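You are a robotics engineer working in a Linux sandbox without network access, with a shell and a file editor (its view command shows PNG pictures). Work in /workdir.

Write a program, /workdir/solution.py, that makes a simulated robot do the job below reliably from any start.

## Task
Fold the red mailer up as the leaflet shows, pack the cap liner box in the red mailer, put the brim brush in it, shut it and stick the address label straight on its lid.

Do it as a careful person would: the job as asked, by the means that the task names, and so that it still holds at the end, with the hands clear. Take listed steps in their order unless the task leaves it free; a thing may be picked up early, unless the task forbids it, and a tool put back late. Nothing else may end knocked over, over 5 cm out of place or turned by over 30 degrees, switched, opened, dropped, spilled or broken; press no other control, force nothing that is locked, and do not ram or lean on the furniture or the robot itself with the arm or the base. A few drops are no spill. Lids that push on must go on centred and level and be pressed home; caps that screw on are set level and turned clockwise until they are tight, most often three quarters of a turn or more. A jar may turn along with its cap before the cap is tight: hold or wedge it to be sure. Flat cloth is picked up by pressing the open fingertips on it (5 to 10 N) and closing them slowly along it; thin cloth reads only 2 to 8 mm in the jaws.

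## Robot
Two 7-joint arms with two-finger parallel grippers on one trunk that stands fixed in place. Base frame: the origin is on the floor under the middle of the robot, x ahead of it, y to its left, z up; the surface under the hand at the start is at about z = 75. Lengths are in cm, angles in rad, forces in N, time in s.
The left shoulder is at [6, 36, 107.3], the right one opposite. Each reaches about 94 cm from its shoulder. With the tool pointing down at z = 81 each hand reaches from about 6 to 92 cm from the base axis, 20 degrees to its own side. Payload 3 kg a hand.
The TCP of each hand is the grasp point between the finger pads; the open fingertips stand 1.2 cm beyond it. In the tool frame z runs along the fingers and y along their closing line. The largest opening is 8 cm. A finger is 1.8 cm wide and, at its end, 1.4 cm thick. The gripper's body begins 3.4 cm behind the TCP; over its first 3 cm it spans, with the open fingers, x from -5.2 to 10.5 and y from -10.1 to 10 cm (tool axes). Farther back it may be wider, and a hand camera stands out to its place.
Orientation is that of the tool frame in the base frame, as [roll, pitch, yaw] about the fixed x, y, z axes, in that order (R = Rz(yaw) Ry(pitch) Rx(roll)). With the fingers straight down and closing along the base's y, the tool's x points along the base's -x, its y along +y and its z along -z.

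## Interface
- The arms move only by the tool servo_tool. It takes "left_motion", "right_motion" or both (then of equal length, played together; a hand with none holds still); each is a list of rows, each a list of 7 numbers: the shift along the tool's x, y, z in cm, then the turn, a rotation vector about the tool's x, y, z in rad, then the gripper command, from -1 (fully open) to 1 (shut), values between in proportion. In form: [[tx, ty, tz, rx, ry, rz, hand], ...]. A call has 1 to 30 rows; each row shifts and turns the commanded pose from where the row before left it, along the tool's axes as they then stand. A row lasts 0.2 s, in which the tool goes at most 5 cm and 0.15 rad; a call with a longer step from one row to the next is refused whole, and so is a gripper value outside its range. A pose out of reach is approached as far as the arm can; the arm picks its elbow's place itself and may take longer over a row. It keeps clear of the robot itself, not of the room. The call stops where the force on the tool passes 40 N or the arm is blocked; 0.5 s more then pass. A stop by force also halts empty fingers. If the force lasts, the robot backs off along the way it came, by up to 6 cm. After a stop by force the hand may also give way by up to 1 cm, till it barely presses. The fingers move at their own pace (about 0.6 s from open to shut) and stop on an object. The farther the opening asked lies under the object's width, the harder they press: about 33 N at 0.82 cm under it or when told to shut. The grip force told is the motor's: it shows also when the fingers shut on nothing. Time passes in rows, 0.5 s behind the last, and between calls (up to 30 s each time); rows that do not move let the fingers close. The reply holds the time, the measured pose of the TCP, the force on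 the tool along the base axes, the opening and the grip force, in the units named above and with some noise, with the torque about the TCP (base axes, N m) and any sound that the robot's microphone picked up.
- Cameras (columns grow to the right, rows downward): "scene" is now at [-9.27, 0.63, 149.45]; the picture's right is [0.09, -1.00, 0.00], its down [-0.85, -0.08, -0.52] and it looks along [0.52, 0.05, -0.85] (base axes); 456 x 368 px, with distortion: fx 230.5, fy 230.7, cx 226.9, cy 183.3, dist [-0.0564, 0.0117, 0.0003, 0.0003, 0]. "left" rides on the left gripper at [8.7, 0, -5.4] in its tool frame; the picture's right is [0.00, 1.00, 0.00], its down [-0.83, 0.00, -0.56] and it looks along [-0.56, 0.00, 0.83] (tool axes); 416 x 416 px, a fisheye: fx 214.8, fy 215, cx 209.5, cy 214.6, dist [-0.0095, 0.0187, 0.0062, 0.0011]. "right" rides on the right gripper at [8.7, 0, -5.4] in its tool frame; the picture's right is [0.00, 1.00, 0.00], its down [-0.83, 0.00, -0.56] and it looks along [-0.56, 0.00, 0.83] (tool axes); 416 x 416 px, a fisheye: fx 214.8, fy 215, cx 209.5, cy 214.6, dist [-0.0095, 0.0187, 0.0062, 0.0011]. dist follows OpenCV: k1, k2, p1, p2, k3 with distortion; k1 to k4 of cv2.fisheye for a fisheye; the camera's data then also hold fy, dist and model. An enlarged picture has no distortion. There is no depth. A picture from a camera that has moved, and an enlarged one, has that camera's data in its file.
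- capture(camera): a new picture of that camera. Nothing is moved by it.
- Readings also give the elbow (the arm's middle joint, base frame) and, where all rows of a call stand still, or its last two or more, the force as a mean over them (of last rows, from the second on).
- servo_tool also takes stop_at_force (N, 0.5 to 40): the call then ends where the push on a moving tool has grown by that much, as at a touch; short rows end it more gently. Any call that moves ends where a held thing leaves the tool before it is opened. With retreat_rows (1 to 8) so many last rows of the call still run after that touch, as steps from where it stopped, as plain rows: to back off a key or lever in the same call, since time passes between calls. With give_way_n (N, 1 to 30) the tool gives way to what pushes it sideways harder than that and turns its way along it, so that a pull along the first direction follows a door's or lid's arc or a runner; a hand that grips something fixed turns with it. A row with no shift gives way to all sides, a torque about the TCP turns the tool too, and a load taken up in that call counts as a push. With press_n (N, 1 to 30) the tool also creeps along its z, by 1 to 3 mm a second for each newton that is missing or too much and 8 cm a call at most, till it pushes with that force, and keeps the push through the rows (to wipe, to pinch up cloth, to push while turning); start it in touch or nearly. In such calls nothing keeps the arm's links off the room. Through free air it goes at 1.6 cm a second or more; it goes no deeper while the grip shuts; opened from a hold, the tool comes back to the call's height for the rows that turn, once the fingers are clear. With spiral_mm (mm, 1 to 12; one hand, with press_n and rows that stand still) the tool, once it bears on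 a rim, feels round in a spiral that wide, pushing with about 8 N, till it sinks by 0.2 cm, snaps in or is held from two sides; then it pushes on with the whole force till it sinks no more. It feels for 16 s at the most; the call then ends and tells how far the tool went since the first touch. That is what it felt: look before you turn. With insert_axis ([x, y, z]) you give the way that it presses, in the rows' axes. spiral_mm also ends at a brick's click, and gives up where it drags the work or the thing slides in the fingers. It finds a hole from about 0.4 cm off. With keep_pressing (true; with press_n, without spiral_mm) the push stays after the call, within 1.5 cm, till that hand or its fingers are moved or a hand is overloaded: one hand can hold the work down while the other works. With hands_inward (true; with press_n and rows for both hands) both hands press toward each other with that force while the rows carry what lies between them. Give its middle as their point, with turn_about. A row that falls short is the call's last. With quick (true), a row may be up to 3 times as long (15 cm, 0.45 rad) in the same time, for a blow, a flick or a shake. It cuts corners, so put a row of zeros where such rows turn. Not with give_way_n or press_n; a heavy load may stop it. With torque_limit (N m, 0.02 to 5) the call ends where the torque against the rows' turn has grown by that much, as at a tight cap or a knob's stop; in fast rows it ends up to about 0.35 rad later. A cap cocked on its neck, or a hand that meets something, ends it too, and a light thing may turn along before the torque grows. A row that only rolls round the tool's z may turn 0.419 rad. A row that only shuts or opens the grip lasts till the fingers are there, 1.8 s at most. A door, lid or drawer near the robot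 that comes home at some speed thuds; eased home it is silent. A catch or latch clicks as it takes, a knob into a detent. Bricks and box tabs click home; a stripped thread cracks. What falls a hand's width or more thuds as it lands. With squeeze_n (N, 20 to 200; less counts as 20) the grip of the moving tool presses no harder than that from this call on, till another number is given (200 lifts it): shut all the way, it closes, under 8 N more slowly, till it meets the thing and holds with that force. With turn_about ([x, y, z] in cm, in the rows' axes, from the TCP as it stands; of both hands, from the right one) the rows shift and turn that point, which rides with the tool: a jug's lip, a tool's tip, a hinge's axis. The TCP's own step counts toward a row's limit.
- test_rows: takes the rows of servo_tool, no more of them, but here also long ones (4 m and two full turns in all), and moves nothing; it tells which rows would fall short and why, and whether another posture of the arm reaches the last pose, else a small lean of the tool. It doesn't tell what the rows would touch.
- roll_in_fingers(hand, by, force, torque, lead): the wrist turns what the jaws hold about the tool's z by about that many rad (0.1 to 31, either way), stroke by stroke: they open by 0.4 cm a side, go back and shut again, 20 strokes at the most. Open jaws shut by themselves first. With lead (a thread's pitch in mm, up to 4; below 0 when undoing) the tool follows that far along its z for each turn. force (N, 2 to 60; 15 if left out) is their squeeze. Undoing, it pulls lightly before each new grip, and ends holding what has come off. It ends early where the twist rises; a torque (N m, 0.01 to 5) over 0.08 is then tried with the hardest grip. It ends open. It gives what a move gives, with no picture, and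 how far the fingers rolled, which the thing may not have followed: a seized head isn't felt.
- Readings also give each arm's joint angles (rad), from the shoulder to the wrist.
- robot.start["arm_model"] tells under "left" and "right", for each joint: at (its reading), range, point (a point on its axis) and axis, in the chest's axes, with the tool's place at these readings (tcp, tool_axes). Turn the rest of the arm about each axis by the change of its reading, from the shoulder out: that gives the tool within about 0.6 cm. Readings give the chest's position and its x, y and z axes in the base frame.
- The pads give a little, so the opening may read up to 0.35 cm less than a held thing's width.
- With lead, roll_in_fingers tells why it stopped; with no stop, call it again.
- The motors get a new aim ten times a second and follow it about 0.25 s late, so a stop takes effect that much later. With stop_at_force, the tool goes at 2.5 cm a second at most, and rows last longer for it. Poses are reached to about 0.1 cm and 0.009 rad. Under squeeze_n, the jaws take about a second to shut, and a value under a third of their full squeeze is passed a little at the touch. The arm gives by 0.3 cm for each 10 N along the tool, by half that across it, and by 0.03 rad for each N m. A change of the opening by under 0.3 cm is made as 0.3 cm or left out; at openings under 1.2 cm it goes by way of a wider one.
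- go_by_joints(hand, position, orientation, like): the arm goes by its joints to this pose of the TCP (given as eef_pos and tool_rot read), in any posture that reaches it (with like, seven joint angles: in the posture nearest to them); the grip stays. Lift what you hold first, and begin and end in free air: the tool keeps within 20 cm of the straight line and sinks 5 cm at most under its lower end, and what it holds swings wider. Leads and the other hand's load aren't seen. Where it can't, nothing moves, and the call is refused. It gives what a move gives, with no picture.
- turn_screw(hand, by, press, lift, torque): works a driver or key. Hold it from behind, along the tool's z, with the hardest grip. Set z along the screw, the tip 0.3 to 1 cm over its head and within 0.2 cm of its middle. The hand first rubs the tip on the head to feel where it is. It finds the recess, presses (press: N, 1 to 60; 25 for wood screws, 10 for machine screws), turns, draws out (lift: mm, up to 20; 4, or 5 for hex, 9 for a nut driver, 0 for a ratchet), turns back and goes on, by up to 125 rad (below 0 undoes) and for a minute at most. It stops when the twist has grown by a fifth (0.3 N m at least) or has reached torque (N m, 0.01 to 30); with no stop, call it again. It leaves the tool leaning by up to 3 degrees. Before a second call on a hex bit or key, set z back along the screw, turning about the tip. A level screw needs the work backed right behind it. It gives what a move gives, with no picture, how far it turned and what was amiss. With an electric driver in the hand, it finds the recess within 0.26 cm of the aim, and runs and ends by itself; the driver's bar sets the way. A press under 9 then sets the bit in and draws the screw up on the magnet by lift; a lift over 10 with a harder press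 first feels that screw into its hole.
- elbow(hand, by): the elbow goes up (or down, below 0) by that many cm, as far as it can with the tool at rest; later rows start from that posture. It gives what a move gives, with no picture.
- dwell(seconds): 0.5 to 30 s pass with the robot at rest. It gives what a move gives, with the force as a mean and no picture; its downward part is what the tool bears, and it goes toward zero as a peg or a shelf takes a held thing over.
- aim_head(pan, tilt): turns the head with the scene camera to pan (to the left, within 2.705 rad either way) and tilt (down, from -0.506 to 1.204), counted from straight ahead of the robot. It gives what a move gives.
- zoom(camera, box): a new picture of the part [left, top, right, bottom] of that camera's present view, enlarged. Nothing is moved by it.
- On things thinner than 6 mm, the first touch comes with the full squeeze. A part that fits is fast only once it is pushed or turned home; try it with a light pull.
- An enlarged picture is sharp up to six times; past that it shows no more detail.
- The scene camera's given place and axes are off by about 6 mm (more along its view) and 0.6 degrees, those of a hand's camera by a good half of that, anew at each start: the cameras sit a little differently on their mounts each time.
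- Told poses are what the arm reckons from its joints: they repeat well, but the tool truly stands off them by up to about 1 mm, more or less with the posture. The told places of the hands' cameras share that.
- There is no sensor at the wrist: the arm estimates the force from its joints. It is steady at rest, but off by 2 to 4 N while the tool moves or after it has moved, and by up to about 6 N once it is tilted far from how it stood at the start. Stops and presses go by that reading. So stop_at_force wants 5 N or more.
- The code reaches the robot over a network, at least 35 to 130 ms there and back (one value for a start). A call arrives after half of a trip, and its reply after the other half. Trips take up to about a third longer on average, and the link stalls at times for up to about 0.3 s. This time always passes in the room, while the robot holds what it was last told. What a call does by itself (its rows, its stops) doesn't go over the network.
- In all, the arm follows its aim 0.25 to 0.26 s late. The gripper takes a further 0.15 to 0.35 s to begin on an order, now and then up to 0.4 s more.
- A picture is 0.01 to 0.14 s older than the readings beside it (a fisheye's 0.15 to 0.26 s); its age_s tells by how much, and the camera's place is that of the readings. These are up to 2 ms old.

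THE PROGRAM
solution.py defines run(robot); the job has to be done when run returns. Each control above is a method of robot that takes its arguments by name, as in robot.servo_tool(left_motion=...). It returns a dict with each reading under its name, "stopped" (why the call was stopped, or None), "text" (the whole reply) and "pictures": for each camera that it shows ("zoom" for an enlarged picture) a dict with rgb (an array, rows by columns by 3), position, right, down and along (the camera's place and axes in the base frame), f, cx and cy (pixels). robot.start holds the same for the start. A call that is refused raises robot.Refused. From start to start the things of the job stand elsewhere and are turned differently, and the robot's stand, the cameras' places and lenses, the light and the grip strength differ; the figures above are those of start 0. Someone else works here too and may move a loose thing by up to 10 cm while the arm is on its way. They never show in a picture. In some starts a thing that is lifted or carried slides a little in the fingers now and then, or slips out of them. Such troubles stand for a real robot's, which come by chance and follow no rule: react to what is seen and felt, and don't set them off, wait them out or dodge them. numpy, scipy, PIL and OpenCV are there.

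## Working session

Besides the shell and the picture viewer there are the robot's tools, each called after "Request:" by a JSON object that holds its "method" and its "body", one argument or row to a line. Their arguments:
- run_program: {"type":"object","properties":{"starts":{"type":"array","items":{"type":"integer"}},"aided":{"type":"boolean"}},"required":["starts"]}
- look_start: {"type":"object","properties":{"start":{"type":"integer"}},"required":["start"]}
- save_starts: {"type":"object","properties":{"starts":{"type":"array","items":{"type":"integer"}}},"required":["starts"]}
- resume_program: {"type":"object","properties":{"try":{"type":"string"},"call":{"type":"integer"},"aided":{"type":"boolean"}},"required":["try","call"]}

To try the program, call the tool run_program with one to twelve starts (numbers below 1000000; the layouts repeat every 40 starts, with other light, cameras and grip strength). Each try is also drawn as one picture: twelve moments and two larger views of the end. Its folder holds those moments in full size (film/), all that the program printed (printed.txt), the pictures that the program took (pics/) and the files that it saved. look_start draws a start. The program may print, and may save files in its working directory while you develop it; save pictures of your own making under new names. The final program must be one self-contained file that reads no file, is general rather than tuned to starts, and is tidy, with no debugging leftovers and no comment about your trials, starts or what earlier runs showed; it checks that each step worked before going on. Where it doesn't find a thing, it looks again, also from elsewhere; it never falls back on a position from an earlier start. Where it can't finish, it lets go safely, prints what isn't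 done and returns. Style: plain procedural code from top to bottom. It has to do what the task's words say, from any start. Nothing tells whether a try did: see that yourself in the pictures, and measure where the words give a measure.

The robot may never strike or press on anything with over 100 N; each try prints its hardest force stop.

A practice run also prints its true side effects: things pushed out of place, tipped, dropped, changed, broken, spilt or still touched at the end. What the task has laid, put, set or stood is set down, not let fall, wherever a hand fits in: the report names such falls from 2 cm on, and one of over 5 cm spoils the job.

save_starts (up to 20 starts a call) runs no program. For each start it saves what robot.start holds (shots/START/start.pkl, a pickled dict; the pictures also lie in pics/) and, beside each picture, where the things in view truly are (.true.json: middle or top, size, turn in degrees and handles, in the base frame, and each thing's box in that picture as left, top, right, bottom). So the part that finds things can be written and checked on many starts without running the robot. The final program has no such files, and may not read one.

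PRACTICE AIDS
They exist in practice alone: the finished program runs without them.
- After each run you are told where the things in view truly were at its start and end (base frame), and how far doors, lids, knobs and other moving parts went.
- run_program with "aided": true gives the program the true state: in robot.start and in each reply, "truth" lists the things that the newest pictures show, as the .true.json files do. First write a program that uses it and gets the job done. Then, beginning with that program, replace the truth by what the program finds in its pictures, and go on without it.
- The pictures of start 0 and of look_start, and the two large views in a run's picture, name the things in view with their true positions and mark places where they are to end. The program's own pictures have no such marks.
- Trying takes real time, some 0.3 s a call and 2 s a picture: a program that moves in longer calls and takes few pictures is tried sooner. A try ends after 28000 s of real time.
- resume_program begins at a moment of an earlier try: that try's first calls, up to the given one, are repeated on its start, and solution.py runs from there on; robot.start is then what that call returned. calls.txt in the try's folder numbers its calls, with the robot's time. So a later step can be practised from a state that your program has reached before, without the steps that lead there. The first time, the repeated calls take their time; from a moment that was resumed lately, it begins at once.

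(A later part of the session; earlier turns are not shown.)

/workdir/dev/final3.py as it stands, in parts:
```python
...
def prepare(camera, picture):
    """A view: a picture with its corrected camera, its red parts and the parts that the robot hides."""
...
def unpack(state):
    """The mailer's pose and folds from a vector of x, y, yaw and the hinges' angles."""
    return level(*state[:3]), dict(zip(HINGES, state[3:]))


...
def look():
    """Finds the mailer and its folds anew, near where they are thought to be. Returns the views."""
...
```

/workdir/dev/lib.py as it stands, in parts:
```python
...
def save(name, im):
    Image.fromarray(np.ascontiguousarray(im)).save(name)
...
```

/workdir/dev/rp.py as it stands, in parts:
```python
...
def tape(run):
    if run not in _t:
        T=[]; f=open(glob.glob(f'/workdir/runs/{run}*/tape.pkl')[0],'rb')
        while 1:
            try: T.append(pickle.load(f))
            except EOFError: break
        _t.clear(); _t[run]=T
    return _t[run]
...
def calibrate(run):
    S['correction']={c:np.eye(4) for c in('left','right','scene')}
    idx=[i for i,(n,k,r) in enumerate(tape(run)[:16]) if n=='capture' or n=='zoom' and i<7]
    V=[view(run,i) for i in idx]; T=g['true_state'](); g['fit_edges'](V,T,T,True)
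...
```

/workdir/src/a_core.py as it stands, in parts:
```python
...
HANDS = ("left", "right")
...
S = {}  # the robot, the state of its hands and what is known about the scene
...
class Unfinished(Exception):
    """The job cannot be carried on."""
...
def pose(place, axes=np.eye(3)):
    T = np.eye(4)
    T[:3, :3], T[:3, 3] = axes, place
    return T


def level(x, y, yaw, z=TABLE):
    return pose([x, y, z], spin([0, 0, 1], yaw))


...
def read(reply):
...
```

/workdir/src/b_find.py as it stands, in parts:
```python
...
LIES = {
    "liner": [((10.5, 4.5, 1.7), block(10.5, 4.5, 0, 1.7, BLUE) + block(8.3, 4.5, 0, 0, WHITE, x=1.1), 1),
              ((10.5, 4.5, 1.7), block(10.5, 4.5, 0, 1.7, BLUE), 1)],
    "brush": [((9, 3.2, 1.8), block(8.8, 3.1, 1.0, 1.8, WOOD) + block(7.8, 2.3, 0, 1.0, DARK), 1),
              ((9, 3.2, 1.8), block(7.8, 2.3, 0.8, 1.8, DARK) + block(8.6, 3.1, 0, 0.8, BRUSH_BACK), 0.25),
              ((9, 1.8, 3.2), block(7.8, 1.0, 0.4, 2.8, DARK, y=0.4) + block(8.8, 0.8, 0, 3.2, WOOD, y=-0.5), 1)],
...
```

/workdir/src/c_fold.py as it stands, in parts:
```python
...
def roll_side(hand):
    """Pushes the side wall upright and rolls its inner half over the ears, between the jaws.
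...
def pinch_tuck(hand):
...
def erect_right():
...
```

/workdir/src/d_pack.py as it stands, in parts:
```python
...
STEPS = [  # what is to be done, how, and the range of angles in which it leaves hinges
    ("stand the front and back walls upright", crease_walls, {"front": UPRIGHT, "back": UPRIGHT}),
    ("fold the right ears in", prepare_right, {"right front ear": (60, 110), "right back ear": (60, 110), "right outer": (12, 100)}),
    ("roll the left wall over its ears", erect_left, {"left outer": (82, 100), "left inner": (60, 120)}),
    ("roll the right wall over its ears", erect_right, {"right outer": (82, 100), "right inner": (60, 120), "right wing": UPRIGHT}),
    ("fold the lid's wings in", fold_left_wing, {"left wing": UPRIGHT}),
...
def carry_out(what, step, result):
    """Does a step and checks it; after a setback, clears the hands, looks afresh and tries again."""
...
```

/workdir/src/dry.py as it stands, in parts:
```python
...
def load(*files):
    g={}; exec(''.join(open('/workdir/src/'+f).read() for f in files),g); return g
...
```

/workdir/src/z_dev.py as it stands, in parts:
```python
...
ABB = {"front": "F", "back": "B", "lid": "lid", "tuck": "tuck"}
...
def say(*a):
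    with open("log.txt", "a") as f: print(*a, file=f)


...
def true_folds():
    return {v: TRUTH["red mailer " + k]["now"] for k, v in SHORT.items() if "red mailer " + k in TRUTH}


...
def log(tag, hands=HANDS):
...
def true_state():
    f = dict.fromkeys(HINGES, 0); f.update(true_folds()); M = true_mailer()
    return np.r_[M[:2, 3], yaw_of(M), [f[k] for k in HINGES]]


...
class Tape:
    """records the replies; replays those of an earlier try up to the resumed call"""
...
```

View /workdir/dev/v.png

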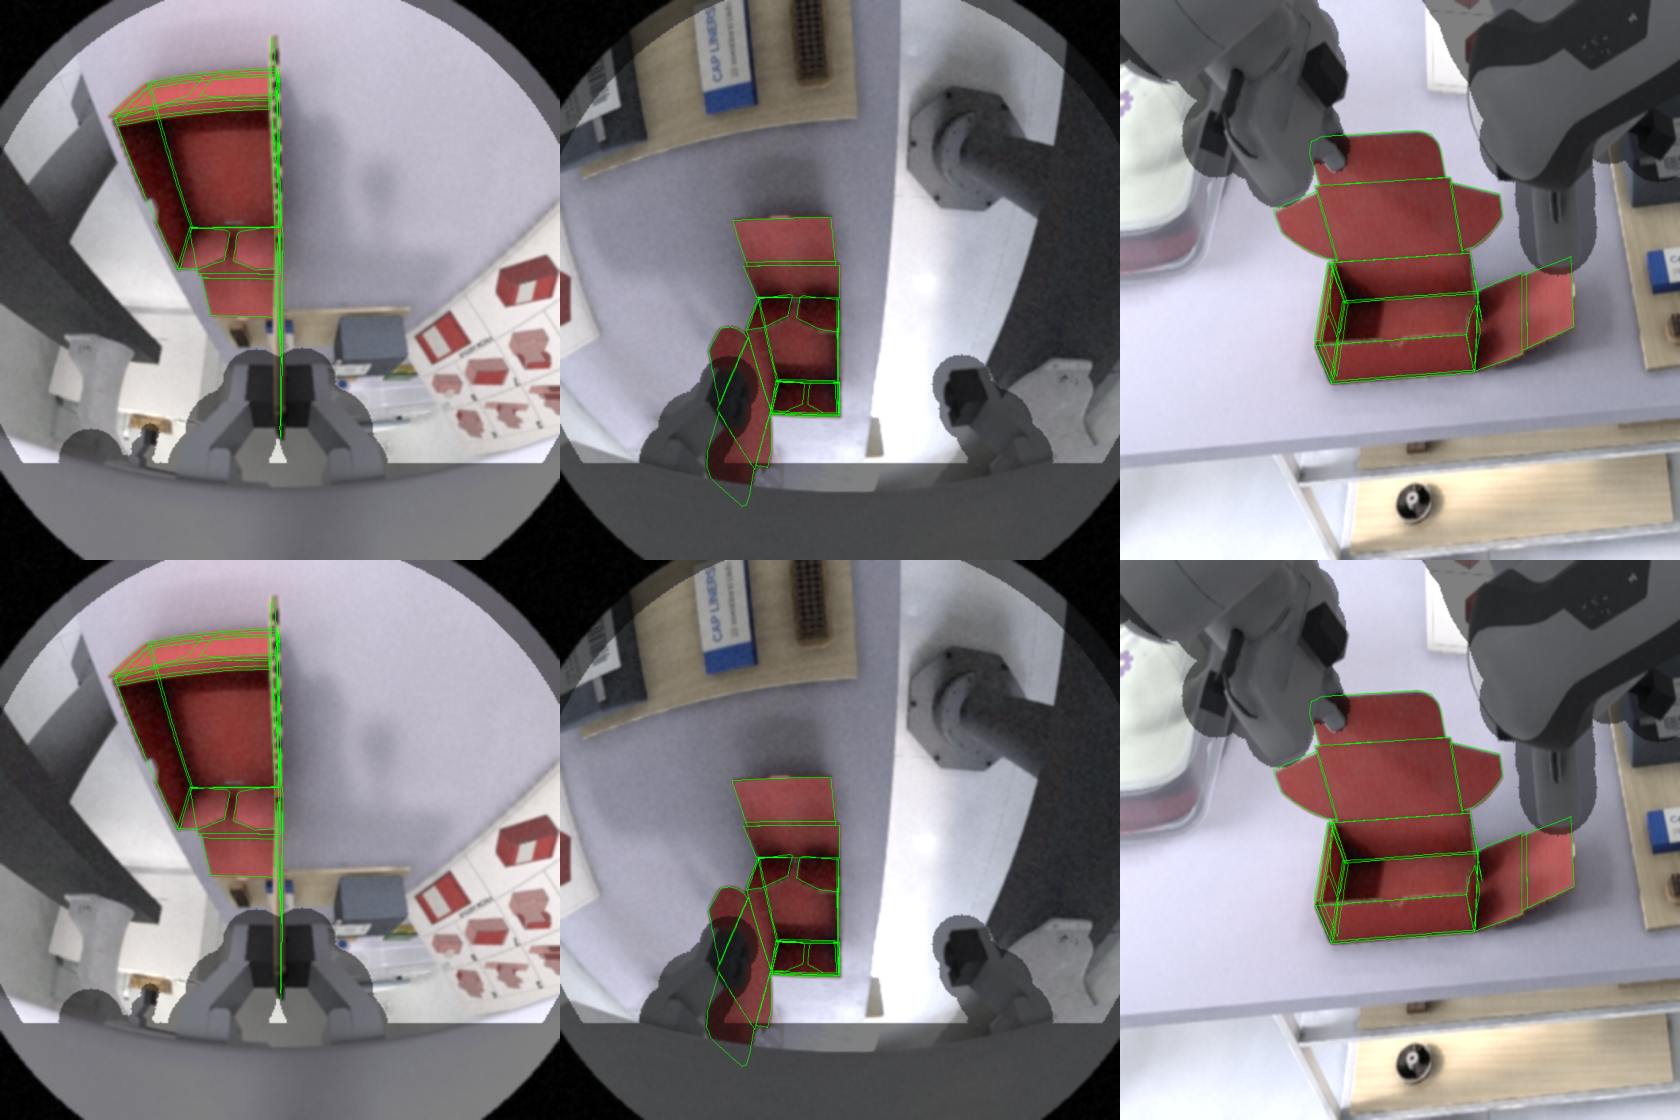

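```bash
cd /workdir/dev; python - <<'E'
from rp import *
S['tipped']=False; calibrate('111_start240')
pickle.dump(S['correction'],open('/workdir/dev/corr240.pkl','wb'))
E
grep "^edge" ../runs/111_start240/log.txt; cat > mid.py <<'E'

def midway(robot, corr, edge, board, feeder, steps):
    robot = Tape(robot)
    S.update(robot=robot, at={}, force={}, width={}, elbow={}, wound={}, clicks=0, load=None, tipped=False, size={},
             correction=pickle.load(open(corr, "rb")), edge=edge, board=board, feeder=level(*feeder, 83.3))
    read(robot.start)
    S.update(aim=dict(S["at"]), opening=dict(S["width"]))
    S["scene"] = prepare("scene", robot.capture(camera="scene")["pictures"]["scene"])
    for c in HANDS: robot.capture(camera=c)
    for name, ahead in (("liner", 11), ("brush", 18.4)):
        S[name], S["size"][name] = S["feeder"] @ pose([0, -ahead, -5.8]), LIES[name][0][0]
    S["mailer"], S["fold"] = unpack(true_state()); log("start"); look()
    try:
        for k in steps: carry_out(*STEPS[k])
    except Unfinished as e: say("UNFINISHED", e)
E
cat > /tmp/x.py <<'E'
_go = go
def go(hand, *way, **o):
    import inspect
    if inspect.stack()[1].function not in ("roll_side", "latch_side"): return _go(hand, *way, **o)
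    for w in way:
        try: _go(hand, w, **o)
        finally: S["robot"].capture(camera="scene"); log("r", [hand])
def run(robot): midway(robot, "/workdir/dev/corr240.pkl", 43.3, -7.8, (66.3, -14.6, -86), [3])
E
grep -n "truth" ../runs/111_start240/log.txt | head -3; python - <<'E'
from rp import *
T=tape('111_start240'); print([(n,'truth' in r) for n,k,r in T[255:264]])
E
```

```text
edge 39.8 board -7.5
[('capture', True), ('capture', True), ('zoom', True), ('servo_tool', True), ('servo_tool', True), ('servo_tool', True), ('servo_tool', True), ('servo_tool', True), ('servo_tool', True)]
```

```bash
cd /workdir/dev; cat > /tmp/x.py <<'E'
_go = go
def go(hand, *way, **o):
    import inspect
    if inspect.stack()[1].function not in ("roll_side", "latch_side"): return _go(hand, *way, **o)
    try: _go(hand, *way, **o)
    finally: log("r")
_co = carry_out
def run(robot): midway(robot, "/workdir/dev/corr240.pkl", 39.8, -7.5, (66.3, -14.6, -86), [3])
STEPS[3] = (STEPS[3][0], lambda: erect_right() if S["attempt"] < 2 else (_ for _ in ()).throw(Unfinished("stop")), STEPS[3][2])
E
cd ../src; ./mk ../dev/mid.py /tmp/x.py
```

```text
(no output)
```

Request:
{"method": "resume_program", "body": {
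  "try": "110_start240",
  "call": 267,
  "aided": true
}}

```text
start 240: the program crashed; ended at 452 s after 7 calls; force stops 2, the hardest at 46 N; side effects: none; picture: runs/113_start240/film.png
truly, at the start (base frame, cm): red mailer middle [61.0, 16.4, 75.1], turned -125.0 degrees; cap liner box middle [55.3, -15.3, 76.6], turned -86.0 degrees; red mailer inside top [61.4, 16.2, 75.3], turned -125.0 degrees; brim brush middle [47.8, -15.8, 76.7], turned -86.0 degrees; address label middle [66.3, -14.6, 83.3], turned -86.0 degrees; red mailer left outer wall middle [67.5, 25.8, 75.1], turned to -0.0 degrees (shut 90.0, open 0.0); red mailer left front ear middle [60.3, 29.2, 75.1], turned to -0.0 degrees (shut 90.0, open 0.0); red mailer left wall top middle [69.4, 28.6, 75.1], turned to -0.0 degrees (shut 90.0, open 0.0); red mailer front wall middle [54.5, 20.9, 75.1], turned to 0.0 degrees (shut 90.0, open 0.0); red mailer left inner wall middle [71.3, 31.3, 75.1], turned to -0.0 degrees (shut 90.0, open 0.0); red mailer left back ear middle [73.2, 20.3, 75.1], turned to 0.0 degrees (shut 90.0, open 0.0); red mailer back wall middle [67.6, 11.9, 75.1], turned to -0.0 degrees (shut 90.0, open 0.0); red mailer left lid wing middle [79.3, 15.2, 75.1], turned to 0.0 degrees (shut 90.0, open 0.0); red mailer right front ear middle [48.9, 12.5, 75.1], turned to -0.0 degrees (shut 90.0, open 0.0); red mailer right outer wall middle [54.6, 7.0, 75.1], turned to -0.0 degrees (shut 90.0, open 0.0); parcel board middle [60.8, -15.0, 75.4], turned -86.0 degrees
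truly, at the end (base frame, cm): red mailer middle [51.0, 21.7, 75.1], turned -90.0 degrees; cap liner box middle [55.3, -15.3, 76.6], turned -86.0 degrees; red mailer inside top [51.4, 21.7, 75.3], turned -90.0 degrees; brim brush middle [47.8, -15.8, 76.7], turned -86.0 degrees; address label middle [66.3, -14.6, 83.3], turned -86.0 degrees; red mailer left lid wing middle [55.9, 31.1, 86.0], turned to 0.4 degrees (shut 90.0, open 0.0); red mailer right lid wing middle [55.9, 12.2, 86.0], turned to 0.2 degrees (shut 90.0, open 0.0); red mailer right inner wall middle [51.0, 10.8, 82.0], turned to 46.8 degrees (shut 90.0, open 0.0); red mailer right wall top middle [51.0, 8.7, 79.5], turned to 46.0 degrees (shut 90.0, open 0.0); red mailer left wall top middle [51.0, 29.7, 81.2], turned to 92.8 degrees (shut 90.0, open 0.0); red mailer tuck flap middle [56.0, 21.6, 93.4], turned to -1.3 degrees (shut 90.0, open 0.0); red mailer right front ear middle [48.2, 13.6, 78.0], turned to 87.7 degrees (shut 90.0, open 0.0); red mailer right outer wall middle [51.0, 11.0, 77.2], turned to 41.2 degrees (shut 90.0, open 0.0); red mailer left outer wall middle [51.0, 30.0, 78.2], turned to 89.6 degrees (shut 90.0, open 0.0); red mailer left inner wall middle [51.0, 29.3, 78.3], turned to 86.5 degrees (shut 90.0, open 0.0); red mailer right back ear middle [53.8, 13.5, 78.1], turned to 84.7 degrees (shut 90.0, open 0.0)
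truly, parts that move: red mailer left outer wall turns from 90 (shut) to 0 (open) degrees: -0 at the start, -0 to 89.6 on the way, 89.6 at the end; red mailer left front ear turns from 90 (shut) to 0 (open) degrees: -0 at the start, -0 to -0 on the way, -0 at the end; red mailer left wall top turns from 90 (shut) to 0 (open) degrees: -0 at the start, -0 to 92.8 on the way, 92.8 at the end; red mailer front wall turns from 90 (shut) to 0 (open) degrees: 0 at the start, 0 to 90.2 on the way, 90.2 at the end; red mailer left inner wall turns from 90 (shut) to 0 (open) degrees: -0 at the start, -0 to 86.5 on the way, 86.5 at the end; red mailer left back ear turns from 90 (shut) to 0 (open) degrees: 0 at the start, 0 to 89.4 on the way, 89.4 at the end; red mailer back wall turns from 90 (shut) to 0 (open) degrees: -0 at the start, -0 to 89.9 on the way, 89.9 at the end; red mailer left lid wing turns from 90 (shut) to 0 (open) degrees: 0 at the start, 0 to 0.4 on the way, 0.4 at the end
Traceback (most recent call last):
  File "solution.py", line 2100, in run
    def run(robot): midway(robot, "/workdir/dev/corr240.pkl", 39.8, -7.5, (66.3, -14.6, -86), [3])
                    ~~~~~~^^^^^^^^^^^^^^^^^^^^^^^^^^^^^^^^^^^^^^^^^^^^^^^^^^^^^^^^^^^^^^^^^^^^^^^^
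  File "solution.py", line 2089, in midway
    S["mailer"], S["fold"] = unpack(true_state()); log("start"); look()
                                                                 ~~~~^^
  File "solution.py", line 626, in look
    check(share > 0.65, "the mailer is not seen as it was expected")
    ~~~~~^^^^^^^^^^^^^^^^^^^^^^^^^^^^^^^^^^^^^^^^^^^^^^^^^^^^^^^^^^^
  File "solution.py", line 37, in check
    raise Setback(trouble)
<run_path>.Setback: the mailer is not seen as it was expected
```

```bash
cd /workdir/dev; python - <<'E'
s=open('mid.py').read()
s=s.replace('''unpack(true_state()); log''','''unpack(true_state())
    S["fold"].update({k: 90 for k in ("front", "back", "left front ear", "left back ear") if k not in true_folds()}); log''')
open('mid.py','w').write(s)
E
cat ../runs/113_start240/log.txt; cd ../src; ./mk ../dev/mid.py /tmp/x.py
```

```text
[start] #3 L[-19.0,-4.9,21.0] f[-1,-1,-0] w7.98 R[18.9,-5.2,21.0] f[-0,-1,-0] w7.98 d[0.00,0.00]0.0 Lo=90 Lt=93 Li=86 Rf=88 Rb=85 Ro=41 Rt=46 Ri=47 
  look #7 q0.50 e[5.9,0.2]-0 tuck=-1(-29) Lw=0(+9) Rw=0(+12) Rf=88(-63) 
```

Request:
{"method": "resume_program", "body": {
  "try": "110_start240",
  "call": 267,
  "aided": true
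}}

```text
start 240: the program ran to its end; ended at 634 s after 115 calls; force stops 2, the hardest at 46 N; side effects: none; picture: runs/114_start240/film.png
truly, at the start (base frame, cm): red mailer middle [61.0, 16.4, 75.1], turned -125.0 degrees; cap liner box middle [55.3, -15.3, 76.6], turned -86.0 degrees; red mailer inside top [61.4, 16.2, 75.3], turned -125.0 degrees; brim brush middle [47.8, -15.8, 76.7], turned -86.0 degrees; address label middle [66.3, -14.6, 83.3], turned -86.0 degrees; red mailer left outer wall middle [67.5, 25.8, 75.1], turned to -0.0 degrees (shut 90.0, open 0.0); red mailer left front ear middle [60.3, 29.2, 75.1], turned to -0.0 degrees (shut 90.0, open 0.0); red mailer left wall top middle [69.4, 28.6, 75.1], turned to -0.0 degrees (shut 90.0, open 0.0); red mailer front wall middle [54.5, 20.9, 75.1], turned to 0.0 degrees (shut 90.0, open 0.0); red mailer left inner wall middle [71.3, 31.3, 75.1], turned to -0.0 degrees (shut 90.0, open 0.0); red mailer left back ear middle [73.2, 20.3, 75.1], turned to 0.0 degrees (shut 90.0, open 0.0); red mailer back wall middle [67.6, 11.9, 75.1], turned to -0.0 degrees (shut 90.0, open 0.0); red mailer left lid wing middle [79.3, 15.2, 75.1], turned to 0.0 degrees (shut 90.0, open 0.0); red mailer right front ear middle [48.9, 12.5, 75.1], turned to -0.0 degrees (shut 90.0, open 0.0); red mailer right outer wall middle [54.6, 7.0, 75.1], turned to -0.0 degrees (shut 90.0, open 0.0); parcel board middle [60.8, -15.0, 75.4], turned -86.0 degrees
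truly, at the end (base frame, cm): red mailer middle [50.7, 19.5, 75.1], turned -90.0 degrees; cap liner box middle [55.3, -15.3, 76.6], turned -86.0 degrees; red mailer inside top [51.1, 19.5, 75.3], turned -90.0 degrees; brim brush middle [47.8, -15.8, 76.7], turned -86.0 degrees; address label middle [66.3, -14.6, 83.3], turned -86.0 degrees; red mailer left lid wing middle [55.5, 29.0, 86.0], turned to 0.4 degrees (shut 90.0, open 0.0); red mailer right lid wing middle [53.4, 12.4, 86.0], turned to 92.3 degrees (shut 90.0, open 0.0); red mailer right wall top middle [50.7, 11.5, 81.3], turned to 79.3 degrees (shut 90.0, open 0.0); red mailer left wall top middle [50.6, 27.6, 81.2], turned to 92.8 degrees (shut 90.0, open 0.0); red mailer tuck flap middle [55.7, 19.5, 93.4], turned to -1.5 degrees (shut 90.0, open 0.0); red mailer right outer wall middle [50.7, 11.2, 78.2], turned to 89.6 degrees (shut 90.0, open 0.0); red mailer left outer wall middle [50.6, 27.9, 78.2], turned to 89.6 degrees (shut 90.0, open 0.0); red mailer right inner wall middle [50.7, 11.9, 78.4], turned to 99.9 degrees (shut 90.0, open 0.0); red mailer left inner wall middle [50.6, 27.2, 78.3], turned to 86.6 degrees (shut 90.0, open 0.0); red mailer lid middle [55.6, 19.5, 86.0], turned to -0.4 degrees (shut 90.0, open 0.0); red mailer front wall middle [45.8, 19.5, 78.2], turned to 89.7 degrees (shut 90.0, open 0.0)
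truly, parts that move: red mailer left outer wall turns from 90 (shut) to 0 (open) degrees: -0 at the start, -0 to 89.6 on the way, 89.6 at the end; red mailer left front ear turns from 90 (shut) to 0 (open) degrees: -0 at the start, -0 to -0 on the way, -0 at the end; red mailer left wall top turns from 90 (shut) to 0 (open) degrees: -0 at the start, -0 to 92.8 on the way, 92.8 at the end; red mailer front wall turns from 90 (shut) to 0 (open) degrees: 0 at the start, 0 to 90.2 on the way, 89.7 at the end; red mailer left inner wall turns from 90 (shut) to 0 (open) degrees: -0 at the start, -0 to 86.6 on the way, 86.6 at the end; red mailer left back ear turns from 90 (shut) to 0 (open) degrees: 0 at the start, 0 to 0 on the way, 0 at the end; red mailer back wall turns from 90 (shut) to 0 (open) degrees: -0 at the start, -0 to 90.8 on the way, 90.2 at the end; red mailer left lid wing turns from 90 (shut) to 0 (open) degrees: 0 at the start, 0 to 0.4 on the way, 0.4 at the end
Setback in trying to roll the right wall over its ears: stopped in row 5 (right hand): the force on the tool passed its limit at 46 N (the readings are from after the stop); the commanded pose is now the measured one.
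```

```bash
cd /workdir; cut -c1-200 runs/114_start240/log.txt; ls runs/114_start240/film
```

```text
[start] #3 L[-19.0,-4.9,21.0] f[-1,-1,-0] w7.98 R[18.9,-5.2,21.0] f[-0,-1,-0] w7.98 d[0.00,0.00]0.0 Lo=90 Lt=93 Li=86 Rf=88 Rb=85 Ro=41 Rt=46 Ri=47 
  look #7 q0.96 e[-0.0,0.0]-1 
== roll the right wall over its ears 0 451.0
  look #12 q0.89 e[0.0,0.1]-1 
[tuck] #14 L[-3.6,5.1,19.0] f[1,-1,2] w0.28 d[0.11,0.08]0.7 F=90 B=90 
  look #18 q0.81 e[0.0,0.1]-1 
[r] #20 L[-3.6,4.9,19.0] f[-1,1,3] w0.28 R[16.1,-1.2,8.6] f[-0,-2,-0] w7.98 d[0.15,0.00]1.0 
  STOP 21 stopped in row 13 (right hand): the held thing left the tool; the commanded pose is now the measured one
[r] #22 L[-3.9,5.0,19.3] f[-2,-1,3] w0.28 R[7.0,-1.1,6.8] f[7,-9,29] w4.9 d[-0.65,0.09]-0.0 tilt2 Rb=88 Ro=77 Rt=38 Ri=57 
  STOP 23 stopped in row 4 (right hand): the force on the tool passed its limit at 44 N (the readings are from after the
  STOP 24 stopped in row 5 (right hand): the force on the tool passed its limit at 46 N (the readings are from after the
[r] #24 L[-3.9,5.1,19.3] f[-2,-3,1] w0.28 R[6.5,-0.8,6.2] f[1,-2,7] w2.69 d[-0.75,0.19]-0.0 tilt2 Rf=90 Rb=90 Ro=90 Rt=43 Ri=64 
SETBACK #24 stopped in row 5 (right hand): the force on the tool passed its limit at 46 N (the reading move:211 < go:218 < go:2098 < roll_side:1292
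[state] #24 L[-3.9,5.1,19.3] f[-2,-3,1] w0.28 R[6.5,-0.8,6.2] f[1,-2,7] w2.69 d[-0.75,0.19]-0.0 tilt2 
  look #37 q0.93 e[-0.1,0.1]-0 Rb=86 Ro=46 Rt=24(+17) Ri=47(-18) 
  look #42 q0.95 e[0.0,0.1]-0 Rt=24(+15) Ri=47(-17) 
== roll the right wall over its ears 1 506.7
  look #47 q0.86 e[-0.1,0.1]-0 Rt=24(+15) Ri=47(-16) 
[grab] #50 R[5.4,-4.9,4.3] f[1,-3,6] w0.28 d[0.06,0.12]0.2 lid=-2 Rf=88 
  look #54 q0.94 e[-0.1,0.1]-1 Rf=88(-9) Rt=24(+15) Ri=47(-16) 
[carried] #55 R[5.6,-4.8,4.3] f[-3,-3,4] w0.28 d[0.10,0.10]1.0 Rb=84 
  look #62 q0.95 e[-0.1,0.1]-1 Rf=88(-11) 
  look #67 q0.86 e[0.0,0.2]-1 Rf=88(-13) 
[tuck] #69 L[-3.6,5.9,19.0] f[-3,-3,0] w0.28 d[0.12,0.09]-0.0 
  look #73 q0.81 e[0.1,0.2]-0 lid=-1(-4) Rf=88(-13) 
[r] #75 L[-3.6,5.6,19.0] f[-1,-1,2] w0.28 R[16.0,-1.2,8.6] f[-0,-2,0] w7.94 d[0.17,0.02]0.4 Ro=49 
[r] #76 L[-3.6,5.6,19.0] f[-1,-0,2] w0.28 R[6.8,-1.1,5.3] f[1,-1,1] w5.0 d[0.17,0.12]0.4 Rb=89 Ro=85 Rt=42 Ri=63 
[r] #77 L[-3.7,5.6,19.0] f[-6,1,1] w0.28 R[7.2,-1.1,3.2] f[1,-2,2] w2.69 d[-0.03,0.12]0.4 Rf=90 Ro=90 Rt=63 Ri=89 
[cage] #77 R[7.2,-1.1,3.2] f[1,-2,2] w2.69 d[-0.03,0.12]0.4 
[r] #78 L[-3.5,5.6,19.0] f[-1,-1,2] w0.28 R[7.9,-1.2,2.3] f[-3,-1,0] w2.1 d[0.27,0.12]0.4 Rt=69 Ri=96 
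[r] #79 L[-3.7,5.6,19.1] f[-3,-0,4] w0.28 R[8.0,-1.2,2.9] f[1,-2,-2] w0.91 d[-0.13,-0.08]0.4 tilt4 lid=3 tuck=-2 Ri=112 
[r] #80 L[-3.7,5.6,19.1] f[-4,-1,4] w0.28 R[7.8,-1.1,2.4] f[6,-4,14] w0.91 d[-0.23,0.32]0.4 lid=-2 
[r] #82 L[-3.7,5.6,19.1] f[-6,-3,4] w0.28 R[7.8,-1.1,2.0] f[3,-3,13] w1.08 d[-0.23,0.32]0.4 Ri=108 
[press] #82 R[7.8,-1.1,2.0] f[3,-3,13] w1.08 d[-0.23,0.32]0.4 
[r] #83 L[-3.6,5.6,19.0] f[-2,-1,0] w0.28 R[7.9,-1.2,2.2] f[1,-1,-3] w1.44 d[0.07,0.12]0.4 tilt2 lid=0 Ri=105 
[r] #84 L[-3.7,5.6,19.1] f[-4,1,4] w0.28 R[8.0,-1.2,2.9] f[2,-2,-4] w0.94 d[-0.03,-0.18]0.4 tilt6 lid=4 Ri=112 
[r] #85 L[-3.7,5.6,19.1] f[-4,1,4] w0.28 R[7.9,-1.2,2.1] f[4,-4,7] w0.94 d[-0.23,0.22]0.4 lid=-3 Rt=68 
[r] #87 L[-3.6,5.5,19.0] f[-5,-2,4] w0.28 R[7.8,-1.1,2.0] f[3,-4,14] w1.19 d[-0.13,0.22]0.4 Rt=70 Ri=107 
[press] #87 R[7.8,-1.1,2.0] f[3,-4,14] w1.19 d[-0.13,0.22]0.4 
[r] #88 L[-3.6,5.6,19.0] f[-1,-1,0] w0.28 R[7.9,-1.2,2.3] f[-1,-2,-1] w1.57 d[0.07,0.02]0.4 tilt2 lid=-0 Rt=67 Ri=105 
[r] #89 L[-3.7,5.6,19.1] f[-6,1,1] w0.28 R[8.0,-1.2,2.9] f[1,-2,-4] w0.94 d[-0.13,-0.18]0.4 tilt6 lid=4 Ri=113 
[r] #90 L[-3.7,5.6,19.0] f[-5,1,1] w0.28 R[7.9,-1.1,2.2] f[4,-5,9] w0.91 d[-0.23,0.22]0.4 lid=-2 
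[r] #92 L[-3.6,5.5,19.1] f[-4,-1,2] w0.28 R[7.9,-1.1,1.9] f[4,-2,11] w1.05 d[-0.13,0.32]0.4 Rt=76 Ri=103 
[press] #92 R[7.9,-1.1,1.9] f[4,-2,11] w1.05 d[-0.13,0.32]0.4 
  >> 93 heard: click
[r] #93 L[-3.6,5.5,19.0] f[-1,-2,2] w0.28 R[7.9,-1.2,2.3] f[-1,-1,-1] w1.65 d[0.07,0.12]0.4 tilt2 lid=-0 Rt=80 Ri=99 
[r] #94 L[-3.7,5.6,19.1] f[-3,-0,5] w0.28 R[8.0,-1.2,2.9] f[2,-2,-2] w0.94 d[-0.13,0.12]0.4 tilt2 
[r] #95 L[-3.7,5.5,19.1] f[-4,-0,4] w0.28 R[7.8,-1.1,2.6] f[5,-8,16] w0.94 d[-0.23,0.42]0.4 
[r] #97 L[-3.6,5.6,19.0] f[-3,-0,2] w0.28 R[7.8,-1.2,1.8] f[1,-5,11] w1.29 d[-0.03,0.42]0.4 
[press] #97 R[7.8,-1.2,1.8] f[1,-5,11] w1.29 d[-0.03,0.42]0.4 
[r] #98 L[-3.6,5.6,19.0] f[-2,0,2] w0.28 R[7.9,-1.1,9.0] f[-1,-1,-1] w3.5 d[0.07,0.22]0.4 tilt2 
  look #103 q0.81 e[0.0,0.2]-1 lid=-0(-6) 
[wing] #105 L[-3.7,5.4,19.0] f[-4,2,1] w0.28 R[3.9,2.9,12.0] f[3,-5,-0] w0.0 d[0.07,-0.24]1.6 tilt3 tuck=0 Rw=158 
  look #115 q0.93 e[-0.1,0.1]-0 Rw=92 
00_449s.png
01_450s.png
02_450s.png
03_473s.png
04_506s.png
05_534s.png
06_534s.png
07_563s.png
08_594s.png
09_628s.png
10_628s.png
11_634s.png
```

```bash
cd /workdir/dev; cat > /tmp/x.py <<'E'
_go = go
def go(hand, *way, **o):
    import inspect
    if inspect.stack()[1].function not in ("roll_side",): return _go(hand, *way, **o)
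    for w in way:
        try: _go(hand, w, **o)
        finally: S["logged"] = {k: v for k, v in true_folds().items() if k.startswith("left") or "ear" in k or k == "tuck"}; log("r"); say("     ", {ABB[k]: v for k, v in true_folds().items() if k in ("front", "back", "lid", "right wing")})
    S["robot"].capture(camera="right"); S["robot"].capture(camera="left")
def run(robot): midway(robot, "/workdir/dev/corr240.pkl", 39.8, -7.5, (66.3, -14.6, -86), [3])
def carry_out(*a):
    S["opening"]["left"] = 0
    try: roll_side("right")
    except Setback as e: say(e)
E
cd ../src; ./mk ../dev/mid.py /tmp/x.py
```

```text
(no output)
```

Request:
{"method": "resume_program", "body": {
  "try": "110_start240",
  "call": 244,
  "aided": true
}}

```text
start 240: the program ran to its end; ended at 427 s after 26 calls; force stops 0; side effects: parcel flap is still touched; picture: runs/115_start240/film.png
truly, at the start (base frame, cm): red mailer middle [61.0, 16.4, 75.1], turned -125.0 degrees; cap liner box middle [55.3, -15.3, 76.6], turned -86.0 degrees; red mailer inside top [61.4, 16.2, 75.3], turned -125.0 degrees; brim brush middle [47.8, -15.8, 76.7], turned -86.0 degrees; address label middle [66.3, -14.6, 83.3], turned -86.0 degrees; red mailer left outer wall middle [67.5, 25.8, 75.1], turned to -0.0 degrees (shut 90.0, open 0.0); red mailer left front ear middle [60.3, 29.2, 75.1], turned to -0.0 degrees (shut 90.0, open 0.0); red mailer left wall top middle [69.4, 28.6, 75.1], turned to -0.0 degrees (shut 90.0, open 0.0); red mailer front wall middle [54.5, 20.9, 75.1], turned to 0.0 degrees (shut 90.0, open 0.0); red mailer left inner wall middle [71.3, 31.3, 75.1], turned to -0.0 degrees (shut 90.0, open 0.0); red mailer left back ear middle [73.2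, 20.3, 75.1], turned to 0.0 degrees (shut 90.0, open 0.0); red mailer back wall middle [67.6, 11.9, 75.1], turned to -0.0 degrees (shut 90.0, open 0.0); red mailer left lid wing middle [79.3, 15.2, 75.1], turned to 0.0 degrees (shut 90.0, open 0.0); red mailer right front ear middle [48.9, 12.5, 75.1], turned to -0.0 degrees (shut 90.0, open 0.0); red mailer right outer wall middle [54.6, 7.0, 75.1], turned to -0.0 degrees (shut 90.0, open 0.0); parcel board middle [60.8, -15.0, 75.4], turned -86.0 degrees
truly, at the end (base frame, cm): red mailer middle [51.0, 21.6, 75.2], turned -90.0 degrees; cap liner box middle [55.3, -15.3, 76.6], turned -86.0 degrees; red mailer inside top [51.4, 21.6, 75.3], turned -90.0 degrees; brim brush middle [47.8, -15.8, 76.7], turned -86.0 degrees; address label middle [66.3, -14.6, 83.3], turned -86.0 degrees; red mailer right front ear middle [48.2, 13.6, 78.1], turned to 87.5 degrees (shut 90.0, open 0.0); red mailer tuck flap middle [56.1, 21.6, 93.4], turned to -1.0 degrees (shut 90.0, open 0.0); red mailer right outer wall middle [50.9, 10.5, 76.3], turned to 22.0 degrees (shut 90.0, open 0.0); red mailer right back ear middle [53.8, 13.3, 78.1], turned to 82.0 degrees (shut 90.0, open 0.0); red mailer right wall top middle [50.9, 7.3, 77.6], turned to 1.2 degrees (shut 90.0, open 0.0); red mailer right inner wall middle [50.9, 4.3, 78.9], turned to 1.3 degrees (shut 90.0, open 0.0); red mailer right lid wing middle [55.9, 12.2, 86.0], turned to 0.2 degrees (shut 90.0, open 0.0); red mailer lid middle [56.0, 21.6, 86.0], turned to 0.0 degrees (shut 90.0, open 0.0); red mailer front wall middle [46.1, 21.6, 78.2], turned to 90.1 degrees (shut 90.0, open 0.0); red mailer back wall middle [55.9, 21.6, 78.2], turned to 89.6 degrees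 (shut 90.0, open 0.0); red mailer left lid wing middle [56.0, 31.0, 86.0], turned to 0.4 degrees (shut 90.0, open 0.0)
truly, parts that move: red mailer left outer wall turns from 90 (shut) to 0 (open) degrees: -0 at the start, -0 to 90.4 on the way, 89.5 at the end; red mailer left front ear turns from 90 (shut) to 0 (open) degrees: -0 at the start, -11.7 to 152.1 on the way, 89.4 at the end; red mailer left wall top turns from 90 (shut) to 0 (open) degrees: -0 at the start, -0 to 98.2 on the way, 92.8 at the end; red mailer front wall turns from 90 (shut) to 0 (open) degrees: 0 at the start, 0 to 142.1 on the way, 90.1 at the end; red mailer left inner wall turns from 90 (shut) to 0 (open) degrees: -0 at the start, -0 to 99.7 on the way, 86.5 at the end; red mailer left back ear turns from 90 (shut) to 0 (open) degrees: 0 at the start, -46.9 to 146.1 on the way, 89.4 at the end; red mailer back wall turns from 90 (shut) to 0 (open) degrees: -0 at the start, -0 to 154 on the way, 89.6 at the end; red mailer left lid wing turns from 90 (shut) to 0 (open) degrees: 0 at the start, 0 to 1.4 on the way, 0.4 at the end
```

```bash
cd /workdir; cut -c1-200 runs/115_start240/log.txt; ls runs/115_start240/pics
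```

```text
[start] #3 L[-3.6,5.6,19.0] f[-1,-0,2] w0.28 R[19.1,-5.4,21.0] f[-1,-2,-1] w7.98 d[0.00,0.00]0.0 F=90 B=88 Lf=89 Lb=89 Lo=90 Lt=93 Li=86 
  look #7 q0.81 e[0.0,0.2]-1 
[r] #9 L[-3.5,5.4,19.0] f[-1,-0,1] w0.35 R[21.6,-1.2,2.0] f[-0,-1,0] w3.95 d[-1.95,0.34]-0.3 F=90 B=90 Ro=22 
      {'F': 90.1, 'B': 89.5, 'lid': 0.4, 'Rw': 0.2}
[r] #10 L[-3.6,5.4,19.0] f[-2,-1,1] w0.28 R[21.4,-1.2,4.6] f[-0,-2,0] w4.97 d[-1.95,0.44]0.7 F=90 B=90 Ro=27 
      {'F': 90.1, 'B': 89.6, 'lid': 0.3, 'Rw': 0.2}
[r] #11 L[-3.6,5.4,19.0] f[-2,-2,0] w0.28 R[21.3,-1.2,6.0] f[-0,-2,0] w7.94 d[-1.95,0.34]0.7 F=90 B=90 Ro=22 
      {'F': 90.1, 'B': 89.6, 'lid': 0.2, 'Rw': 0.2}
[r] #12 L[-3.6,5.4,19.0] f[-2,-2,0] w0.28 R[18.9,-1.2,7.7] f[-1,-3,-2] w7.94 d[-1.95,0.34]0.7 F=90 B=90 Ro=22 
      {'F': 90.1, 'B': 89.6, 'lid': 0.2, 'Rw': 0.2}
[r] #13 L[-3.6,5.4,19.0] f[-2,-0,0] w0.28 R[15.9,-1.2,8.7] f[-0,-1,0] w7.94 d[-1.95,0.34]0.7 F=90 B=90 Ro=22 
      {'F': 90.1, 'B': 89.6, 'lid': 0.2, 'Rw': 0.2}
[r] #16 L[-3.6,5.4,19.0] f[-1,0,1] w0.28 R[12.9,-1.2,9.3] f[-1,-3,-2] w7.94 d[-2.05,0.34]0.7 F=90 B=90 Ro=22 
      {'F': 90.1, 'B': 89.6, 'lid': 0.1, 'Rw': 0.2}
[r] #17 L[-3.6,5.4,19.0] f[-2,0,0] w0.28 R[10.9,-1.3,9.0] f[-0,-1,-1] w7.94 d[-1.95,0.34]0.7 F=90 B=90 Ro=22 
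      {'F': 90.1, 'B': 89.6, 'lid': 0.1, 'Rw': 0.2}
[r] #18 L[-3.6,5.4,19.0] f[-1,0,1] w0.28 R[9.4,-1.2,8.2] f[-1,-2,-1] w7.94 d[-1.95,0.34]0.7 F=90 B=90 Ro=22 
      {'F': 90.1, 'B': 89.6, 'lid': 0.1, 'Rw': 0.2}
[r] #19 L[-3.6,5.4,19.0] f[-1,0,0] w0.28 R[8.7,-1.3,6.6] f[-0,-1,0] w7.94 d[-1.95,0.34]0.7 F=90 B=90 Ro=22 
      {'F': 90.1, 'B': 89.6, 'lid': 0.1, 'Rw': 0.2}
[r] #22 L[-3.6,5.4,19.0] f[-1,0,-0] w0.28 R[8.0,-1.3,5.0] f[-1,-1,-0] w6.96 d[-1.95,0.34]0.7 F=90 B=90 Ro=22 
      {'F': 90.1, 'B': 89.6, 'lid': 0.1, 'Rw': 0.2}
[r] #23 L[-3.6,5.4,19.0] f[-1,-1,0] w0.28 R[7.4,-1.3,3.6] f[0,-2,-1] w5.0 d[-1.95,0.34]0.7 F=90 B=90 Ro=22 
      {'F': 90.1, 'B': 89.6, 'lid': 0.1, 'Rw': 0.2}
[r] #24 L[-3.6,5.4,19.0] f[-1,-0,0] w0.28 R[7.0,-1.2,3.2] f[-1,-2,1] w2.69 d[-1.95,0.34]0.7 F=90 B=90 Ro=22 
      {'F': 90.1, 'B': 89.6, 'lid': 0.0, 'Rw': 0.2}
[cage] #26 R[7.0,-1.2,3.2] f[-1,-2,1] w2.69 d[-1.95,0.34]0.7 
282_zoom.json
282_zoom.png
283_scene.json
283_scene.png
284_left.json
284_left.png
285_right.json
285_right.png
287_left.json
287_left.png
288_right.json
288_right.png
289_zoom.json
289_zoom.png
296_right.json
296_right.png
297_left.json
297_left.png
302_right.json
302_right.png
303_left.json
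303_left.png
308_right.json
308_right.png
309_left.json
309_left.png
```

```bash
cd /workdir/dev; cat > /tmp/x.py <<'E'
_go = go
def go(hand, *way, **o):
    import inspect
    if inspect.stack()[1].function not in ("roll_side",): return _go(hand, *way, **o)
    for w in way:
        try: _go(hand, w, **o)
        finally:
            S["robot"].capture(camera="right")
            f = true_folds(); S["logged"] = f; log("r", [hand]); say("     ", {ABB[k]: v for k, v in f.items() if k in ("front", "back", "lid") or k.startswith("right")})
def run(robot): midway(robot, "/workdir/dev/corr240.pkl", 39.8, -7.5, (66.3, -14.6, -86), [3])
def carry_out(*a):
    try: pinch_tuck("left"); look(); roll_side("right")
    except Setback as e: say(e)
E
cd ../src; ./mk ../dev/mid.py /tmp/x.py
```

```text
(no output)
```

Request:
{"method": "resume_program", "body": {
  "try": "110_start240",
  "call": 267,
  "aided": true
}}

```text
start 240: the program ran to its end; ended at 484 s after 43 calls; force stops 0; side effects: parcel flap is still touched; parcel right side is still touched; parcel right roll is still touched; parcel right inner is still touched; picture: runs/116_start240/film.png
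truly, at the start (base frame, cm): red mailer middle [61.0, 16.4, 75.1], turned -125.0 degrees; cap liner box middle [55.3, -15.3, 76.6], turned -86.0 degrees; red mailer inside top [61.4, 16.2, 75.3], turned -125.0 degrees; brim brush middle [47.8, -15.8, 76.7], turned -86.0 degrees; address label middle [66.3, -14.6, 83.3], turned -86.0 degrees; red mailer left outer wall middle [67.5, 25.8, 75.1], turned to -0.0 degrees (shut 90.0, open 0.0); red mailer left front ear middle [60.3, 29.2, 75.1], turned to -0.0 degrees (shut 90.0, open 0.0); red mailer left wall top middle [69.4, 28.6, 75.1], turned to -0.0 degrees (shut 90.0, open 0.0); red mailer front wall middle [54.5, 20.9, 75.1], turned to 0.0 degrees (shut 90.0, open 0.0); red mailer left inner wall middle [71.3, 31.3, 75.1], turned to -0.0 degrees (shut 90.0, open 0.0); red mailer left back ear middle [73.2, 20.3, 75.1], turned to 0.0 degrees (shut 90.0, open 0.0); red mailer back wall middle [67.6, 11.9, 75.1], turned to -0.0 degrees (shut 90.0, open 0.0); red mailer left lid wing middle [79.3, 15.2, 75.1], turned to 0.0 degrees (shut 90.0, open 0.0); red mailer right front ear middle [48.9, 12.5, 75.1], turned to -0.0 degrees (shut 90.0, open 0.0); red mailer right outer wall middle [54.6, 7.0, 75.1], turned to -0.0 degrees (shut 90.0, open 0.0); parcel board middle [60.8, -15.0, 75.4], turned -86.0 degrees
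truly, at the end (base frame, cm): red mailer middle [51.6, 22.3, 75.2], turned -91.0 degrees; cap liner box middle [55.3, -15.3, 76.6], turned -86.0 degrees; red mailer inside top [52.0, 22.3, 75.4], turned -91.0 degrees; brim brush middle [47.8, -15.8, 76.7], turned -86.0 degrees; address label middle [66.3, -14.6, 83.3], turned -86.0 degrees; red mailer right inner wall middle [51.4, 15.2, 81.0], turned to 126.5 degrees (shut 90.0, open 0.0); red mailer right wall top middle [51.3, 12.4, 81.4], turned to -9.0 degrees (shut 90.0, open 0.0); red mailer right front ear middle [48.6, 14.8, 78.0], turned to 102.2 degrees (shut 90.0, open 0.0); red mailer right outer wall middle [51.4, 13.2, 78.1], turned to 77.2 degrees (shut 90.0, open 0.0); red mailer tuck flap middle [56.2, 22.0, 93.5], turned to -2.3 degrees (shut 90.0, open 0.0); red mailer right back ear middle [54.2, 14.6, 78.0], turned to 101.0 degrees (shut 90.0, open 0.0); red mailer right lid wing middle [56.0, 12.6, 86.0], turned to 0.2 degrees (shut 90.0, open 0.0); red mailer front wall middle [46.7, 22.3, 78.3], turned to 90.7 degrees (shut 90.0, open 0.0); red mailer back wall middle [56.4, 22.1, 78.3], turned to 90.7 degrees (shut 90.0, open 0.0); red mailer lid middle [56.3, 22.0, 86.1], turned to 0.8 degrees (shut 90.0, open 0.0); red mailer left lid wing middle [56.5, 31.5, 86.2], turned to 0.4 degrees (shut 90.0, open 0.0)
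truly, parts that move: red mailer left outer wall turns from 90 (shut) to 0 (open) degrees: -0 at the start, -0 to 89.6 on the way, 89.6 at the end; red mailer left front ear turns from 90 (shut) to 0 (open) degrees: -0 at the start, -0 to -0 on the way, -0 at the end; red mailer left wall top turns from 90 (shut) to 0 (open) degrees: -0 at the start, -0 to 92.8 on the way, 92.8 at the end; red mailer front wall turns from 90 (shut) to 0 (open) degrees: 0 at the start, 0 to 90.7 on the way, 90.7 at the end; red mailer left inner wall turns from 90 (shut) to 0 (open) degrees: -0 at the start, -0 to 86.5 on the way, 86.5 at the end; red mailer left back ear turns from 90 (shut) to 0 (open) degrees: 0 at the start, 0 to 0 on the way, 0 at the end; red mailer back wall turns from 90 (shut) to 0 (open) degrees: -0 at the start, -0 to 90.7 on the way, 90.7 at the end; red mailer left lid wing turns from 90 (shut) to 0 (open) degrees: 0 at the start, 0 to 0.4 on the way, 0.4 at the end
```

```bash
cd /workdir; cut -c1-200 runs/116_start240/log.txt; python - <<'E'
from PIL import Image
import numpy as np,glob
fs=sorted(glob.glob('runs/116_start240/pics/*right.png'))[-6:]
S=Image.new('RGB',(450*3,450*2))
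for i,f in enumerate(fs):
    im=Image.open(f).convert('RGB').crop((80,130,340,390))
    x=np.asarray(im.resize((450,450),Image.BICUBIC)).astype(float); x=(x/np.percentile(x,90)).clip(0,1)**.6*255
    S.paste(Image.fromarray(x.astype('uint8')),(i%3*450,i//3*450))
S.save('dev/v.png')
E
```

```text
[start] #3 L[-19.0,-4.9,21.0] f[-1,-1,-0] w7.98 R[18.9,-5.2,21.0] f[-0,-1,-0] w7.98 d[0.00,0.00]0.0 Lo=90 Lt=93 Li=86 Rf=88 Rb=85 Ro=41 Rt=46 Ri=47 
  look #7 q0.96 e[-0.0,0.0]-1 
  look #12 q0.86 e[0.0,0.1]-1 
[tuck] #14 L[-3.6,5.2,19.1] f[-2,-1,2] w0.28 d[0.10,0.19]0.7 F=90 B=90 
  look #18 q0.79 e[0.1,0.2]-1 
[r] #21 R[21.6,-1.3,4.1] f[-0,-1,-0] w3.95 d[0.25,-0.08]1.0 
      {'F': 90.2, 'B': 89.9, 'lid': 0.0, 'Rw': 0.2, 'Rf': 87.7, 'Rb': 84.7, 'Ro': 41.1, 'Rt': 46.0, 'Ri': 46.7}
[r] #23 R[21.4,-1.2,4.7] f[-1,-1,0] w4.97 d[0.15,-0.08]1.0 
      {'F': 90.2, 'B': 89.9, 'lid': 0.0, 'Rw': 0.2, 'Rf': 87.7, 'Rb': 84.7, 'Ro': 41.1, 'Rt': 46.0, 'Ri': 46.7}
[r] #25 R[21.3,-1.2,6.0] f[-1,-1,-1] w7.98 d[0.15,-0.08]1.0 
      {'F': 90.2, 'B': 89.9, 'lid': 0.0, 'Rw': 0.2, 'Rf': 87.7, 'Rb': 84.7, 'Ro': 41.1, 'Rt': 46.0, 'Ri': 46.7}
[r] #27 R[19.0,-1.2,7.6] f[0,-1,1] w7.98 d[0.15,-0.08]1.0 
      {'F': 90.2, 'B': 89.9, 'lid': 0.0, 'Rw': 0.2, 'Rf': 87.7, 'Rb': 84.7, 'Ro': 41.1, 'Rt': 46.0, 'Ri': 46.7}
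[r] #29 R[16.1,-1.2,8.6] f[-0,-1,-1] w7.98 d[0.15,-0.08]1.0 
      {'F': 90.2, 'B': 89.9, 'lid': 0.0, 'Rw': 0.2, 'Rf': 87.7, 'Rb': 84.7, 'Ro': 41.1, 'Rt': 46.0, 'Ri': 46.7}
[r] #31 R[12.5,-1.2,7.3] f[-1,-2,-1] w7.98 d[0.25,-0.08]1.0 
      {'F': 90.2, 'B': 89.9, 'lid': -0.1, 'Rw': 0.2, 'Rf': 87.7, 'Rb': 84.6, 'Ro': 40.7, 'Rt': 46.0, 'Ri': 46.8}
[r] #33 R[9.3,-1.3,6.8] f[0,-1,2] w7.98 d[-0.05,0.02]-0.0 
      {'F': 90.2, 'B': 89.9, 'lid': 0.4, 'Rw': 0.2, 'Rf': 87.7, 'Rb': 85.5, 'Ro': 47.0, 'Rt': 46.1, 'Ri': 46.7}
[r] #35 R[7.3,-1.1,7.6] f[9,-5,23] w6.47 d[-0.35,0.21]-0.0 
      {'F': 90.2, 'B': 90.0, 'lid': 1.3, 'Rw': 0.2, 'Rf': 88.0, 'Rb': 88.0, 'Ro': 72.2, 'Rt': 9.6, 'Ri': 68.6}
[r] #37 R[7.1,-1.1,6.8] f[11,-7,29] w6.19 d[-0.45,0.31]-0.0 
      {'F': 90.2, 'B': 90.3, 'lid': 1.5, 'Rw': 0.2, 'Rf': 88.0, 'Rb': 88.0, 'Ro': 72.2, 'Rt': 1.5, 'Ri': 93.9}
[r] #39 R[6.9,-1.0,5.1] f[4,-0,8] w6.09 d[-0.45,0.31]-0.0 
      {'F': 90.2, 'B': 90.3, 'lid': 1.1, 'Rw': 0.2, 'Rf': 88.0, 'Rb': 88.1, 'Ro': 72.3, 'Rt': 11.3, 'Ri': 106.0}
[r] #41 R[6.7,-1.0,4.8] f[7,-4,24] w6.09 d[-0.45,0.31]-0.0 
      {'F': 90.6, 'B': 90.6, 'lid': 0.9, 'Rw': 0.2, 'Rf': 99.3, 'Rb': 97.9, 'Ro': 74.8, 'Rt': 6.4, 'Ri': 112.4}
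[r] #43 R[6.6,-1.0,4.6] f[0,-2,24] w5.92 d[-0.45,0.31]-0.0 
      {'F': 90.7, 'B': 90.7, 'lid': 0.8, 'Rw': 0.2, 'Rf': 102.2, 'Rb': 100.9, 'Ro': 77.2, 'Rt': -8.9, 'Ri': 126.4}
[cage] #43 R[6.6,-1.0,4.6] f[0,-2,24] w5.92 d[-0.45,0.31]-0.0 
```

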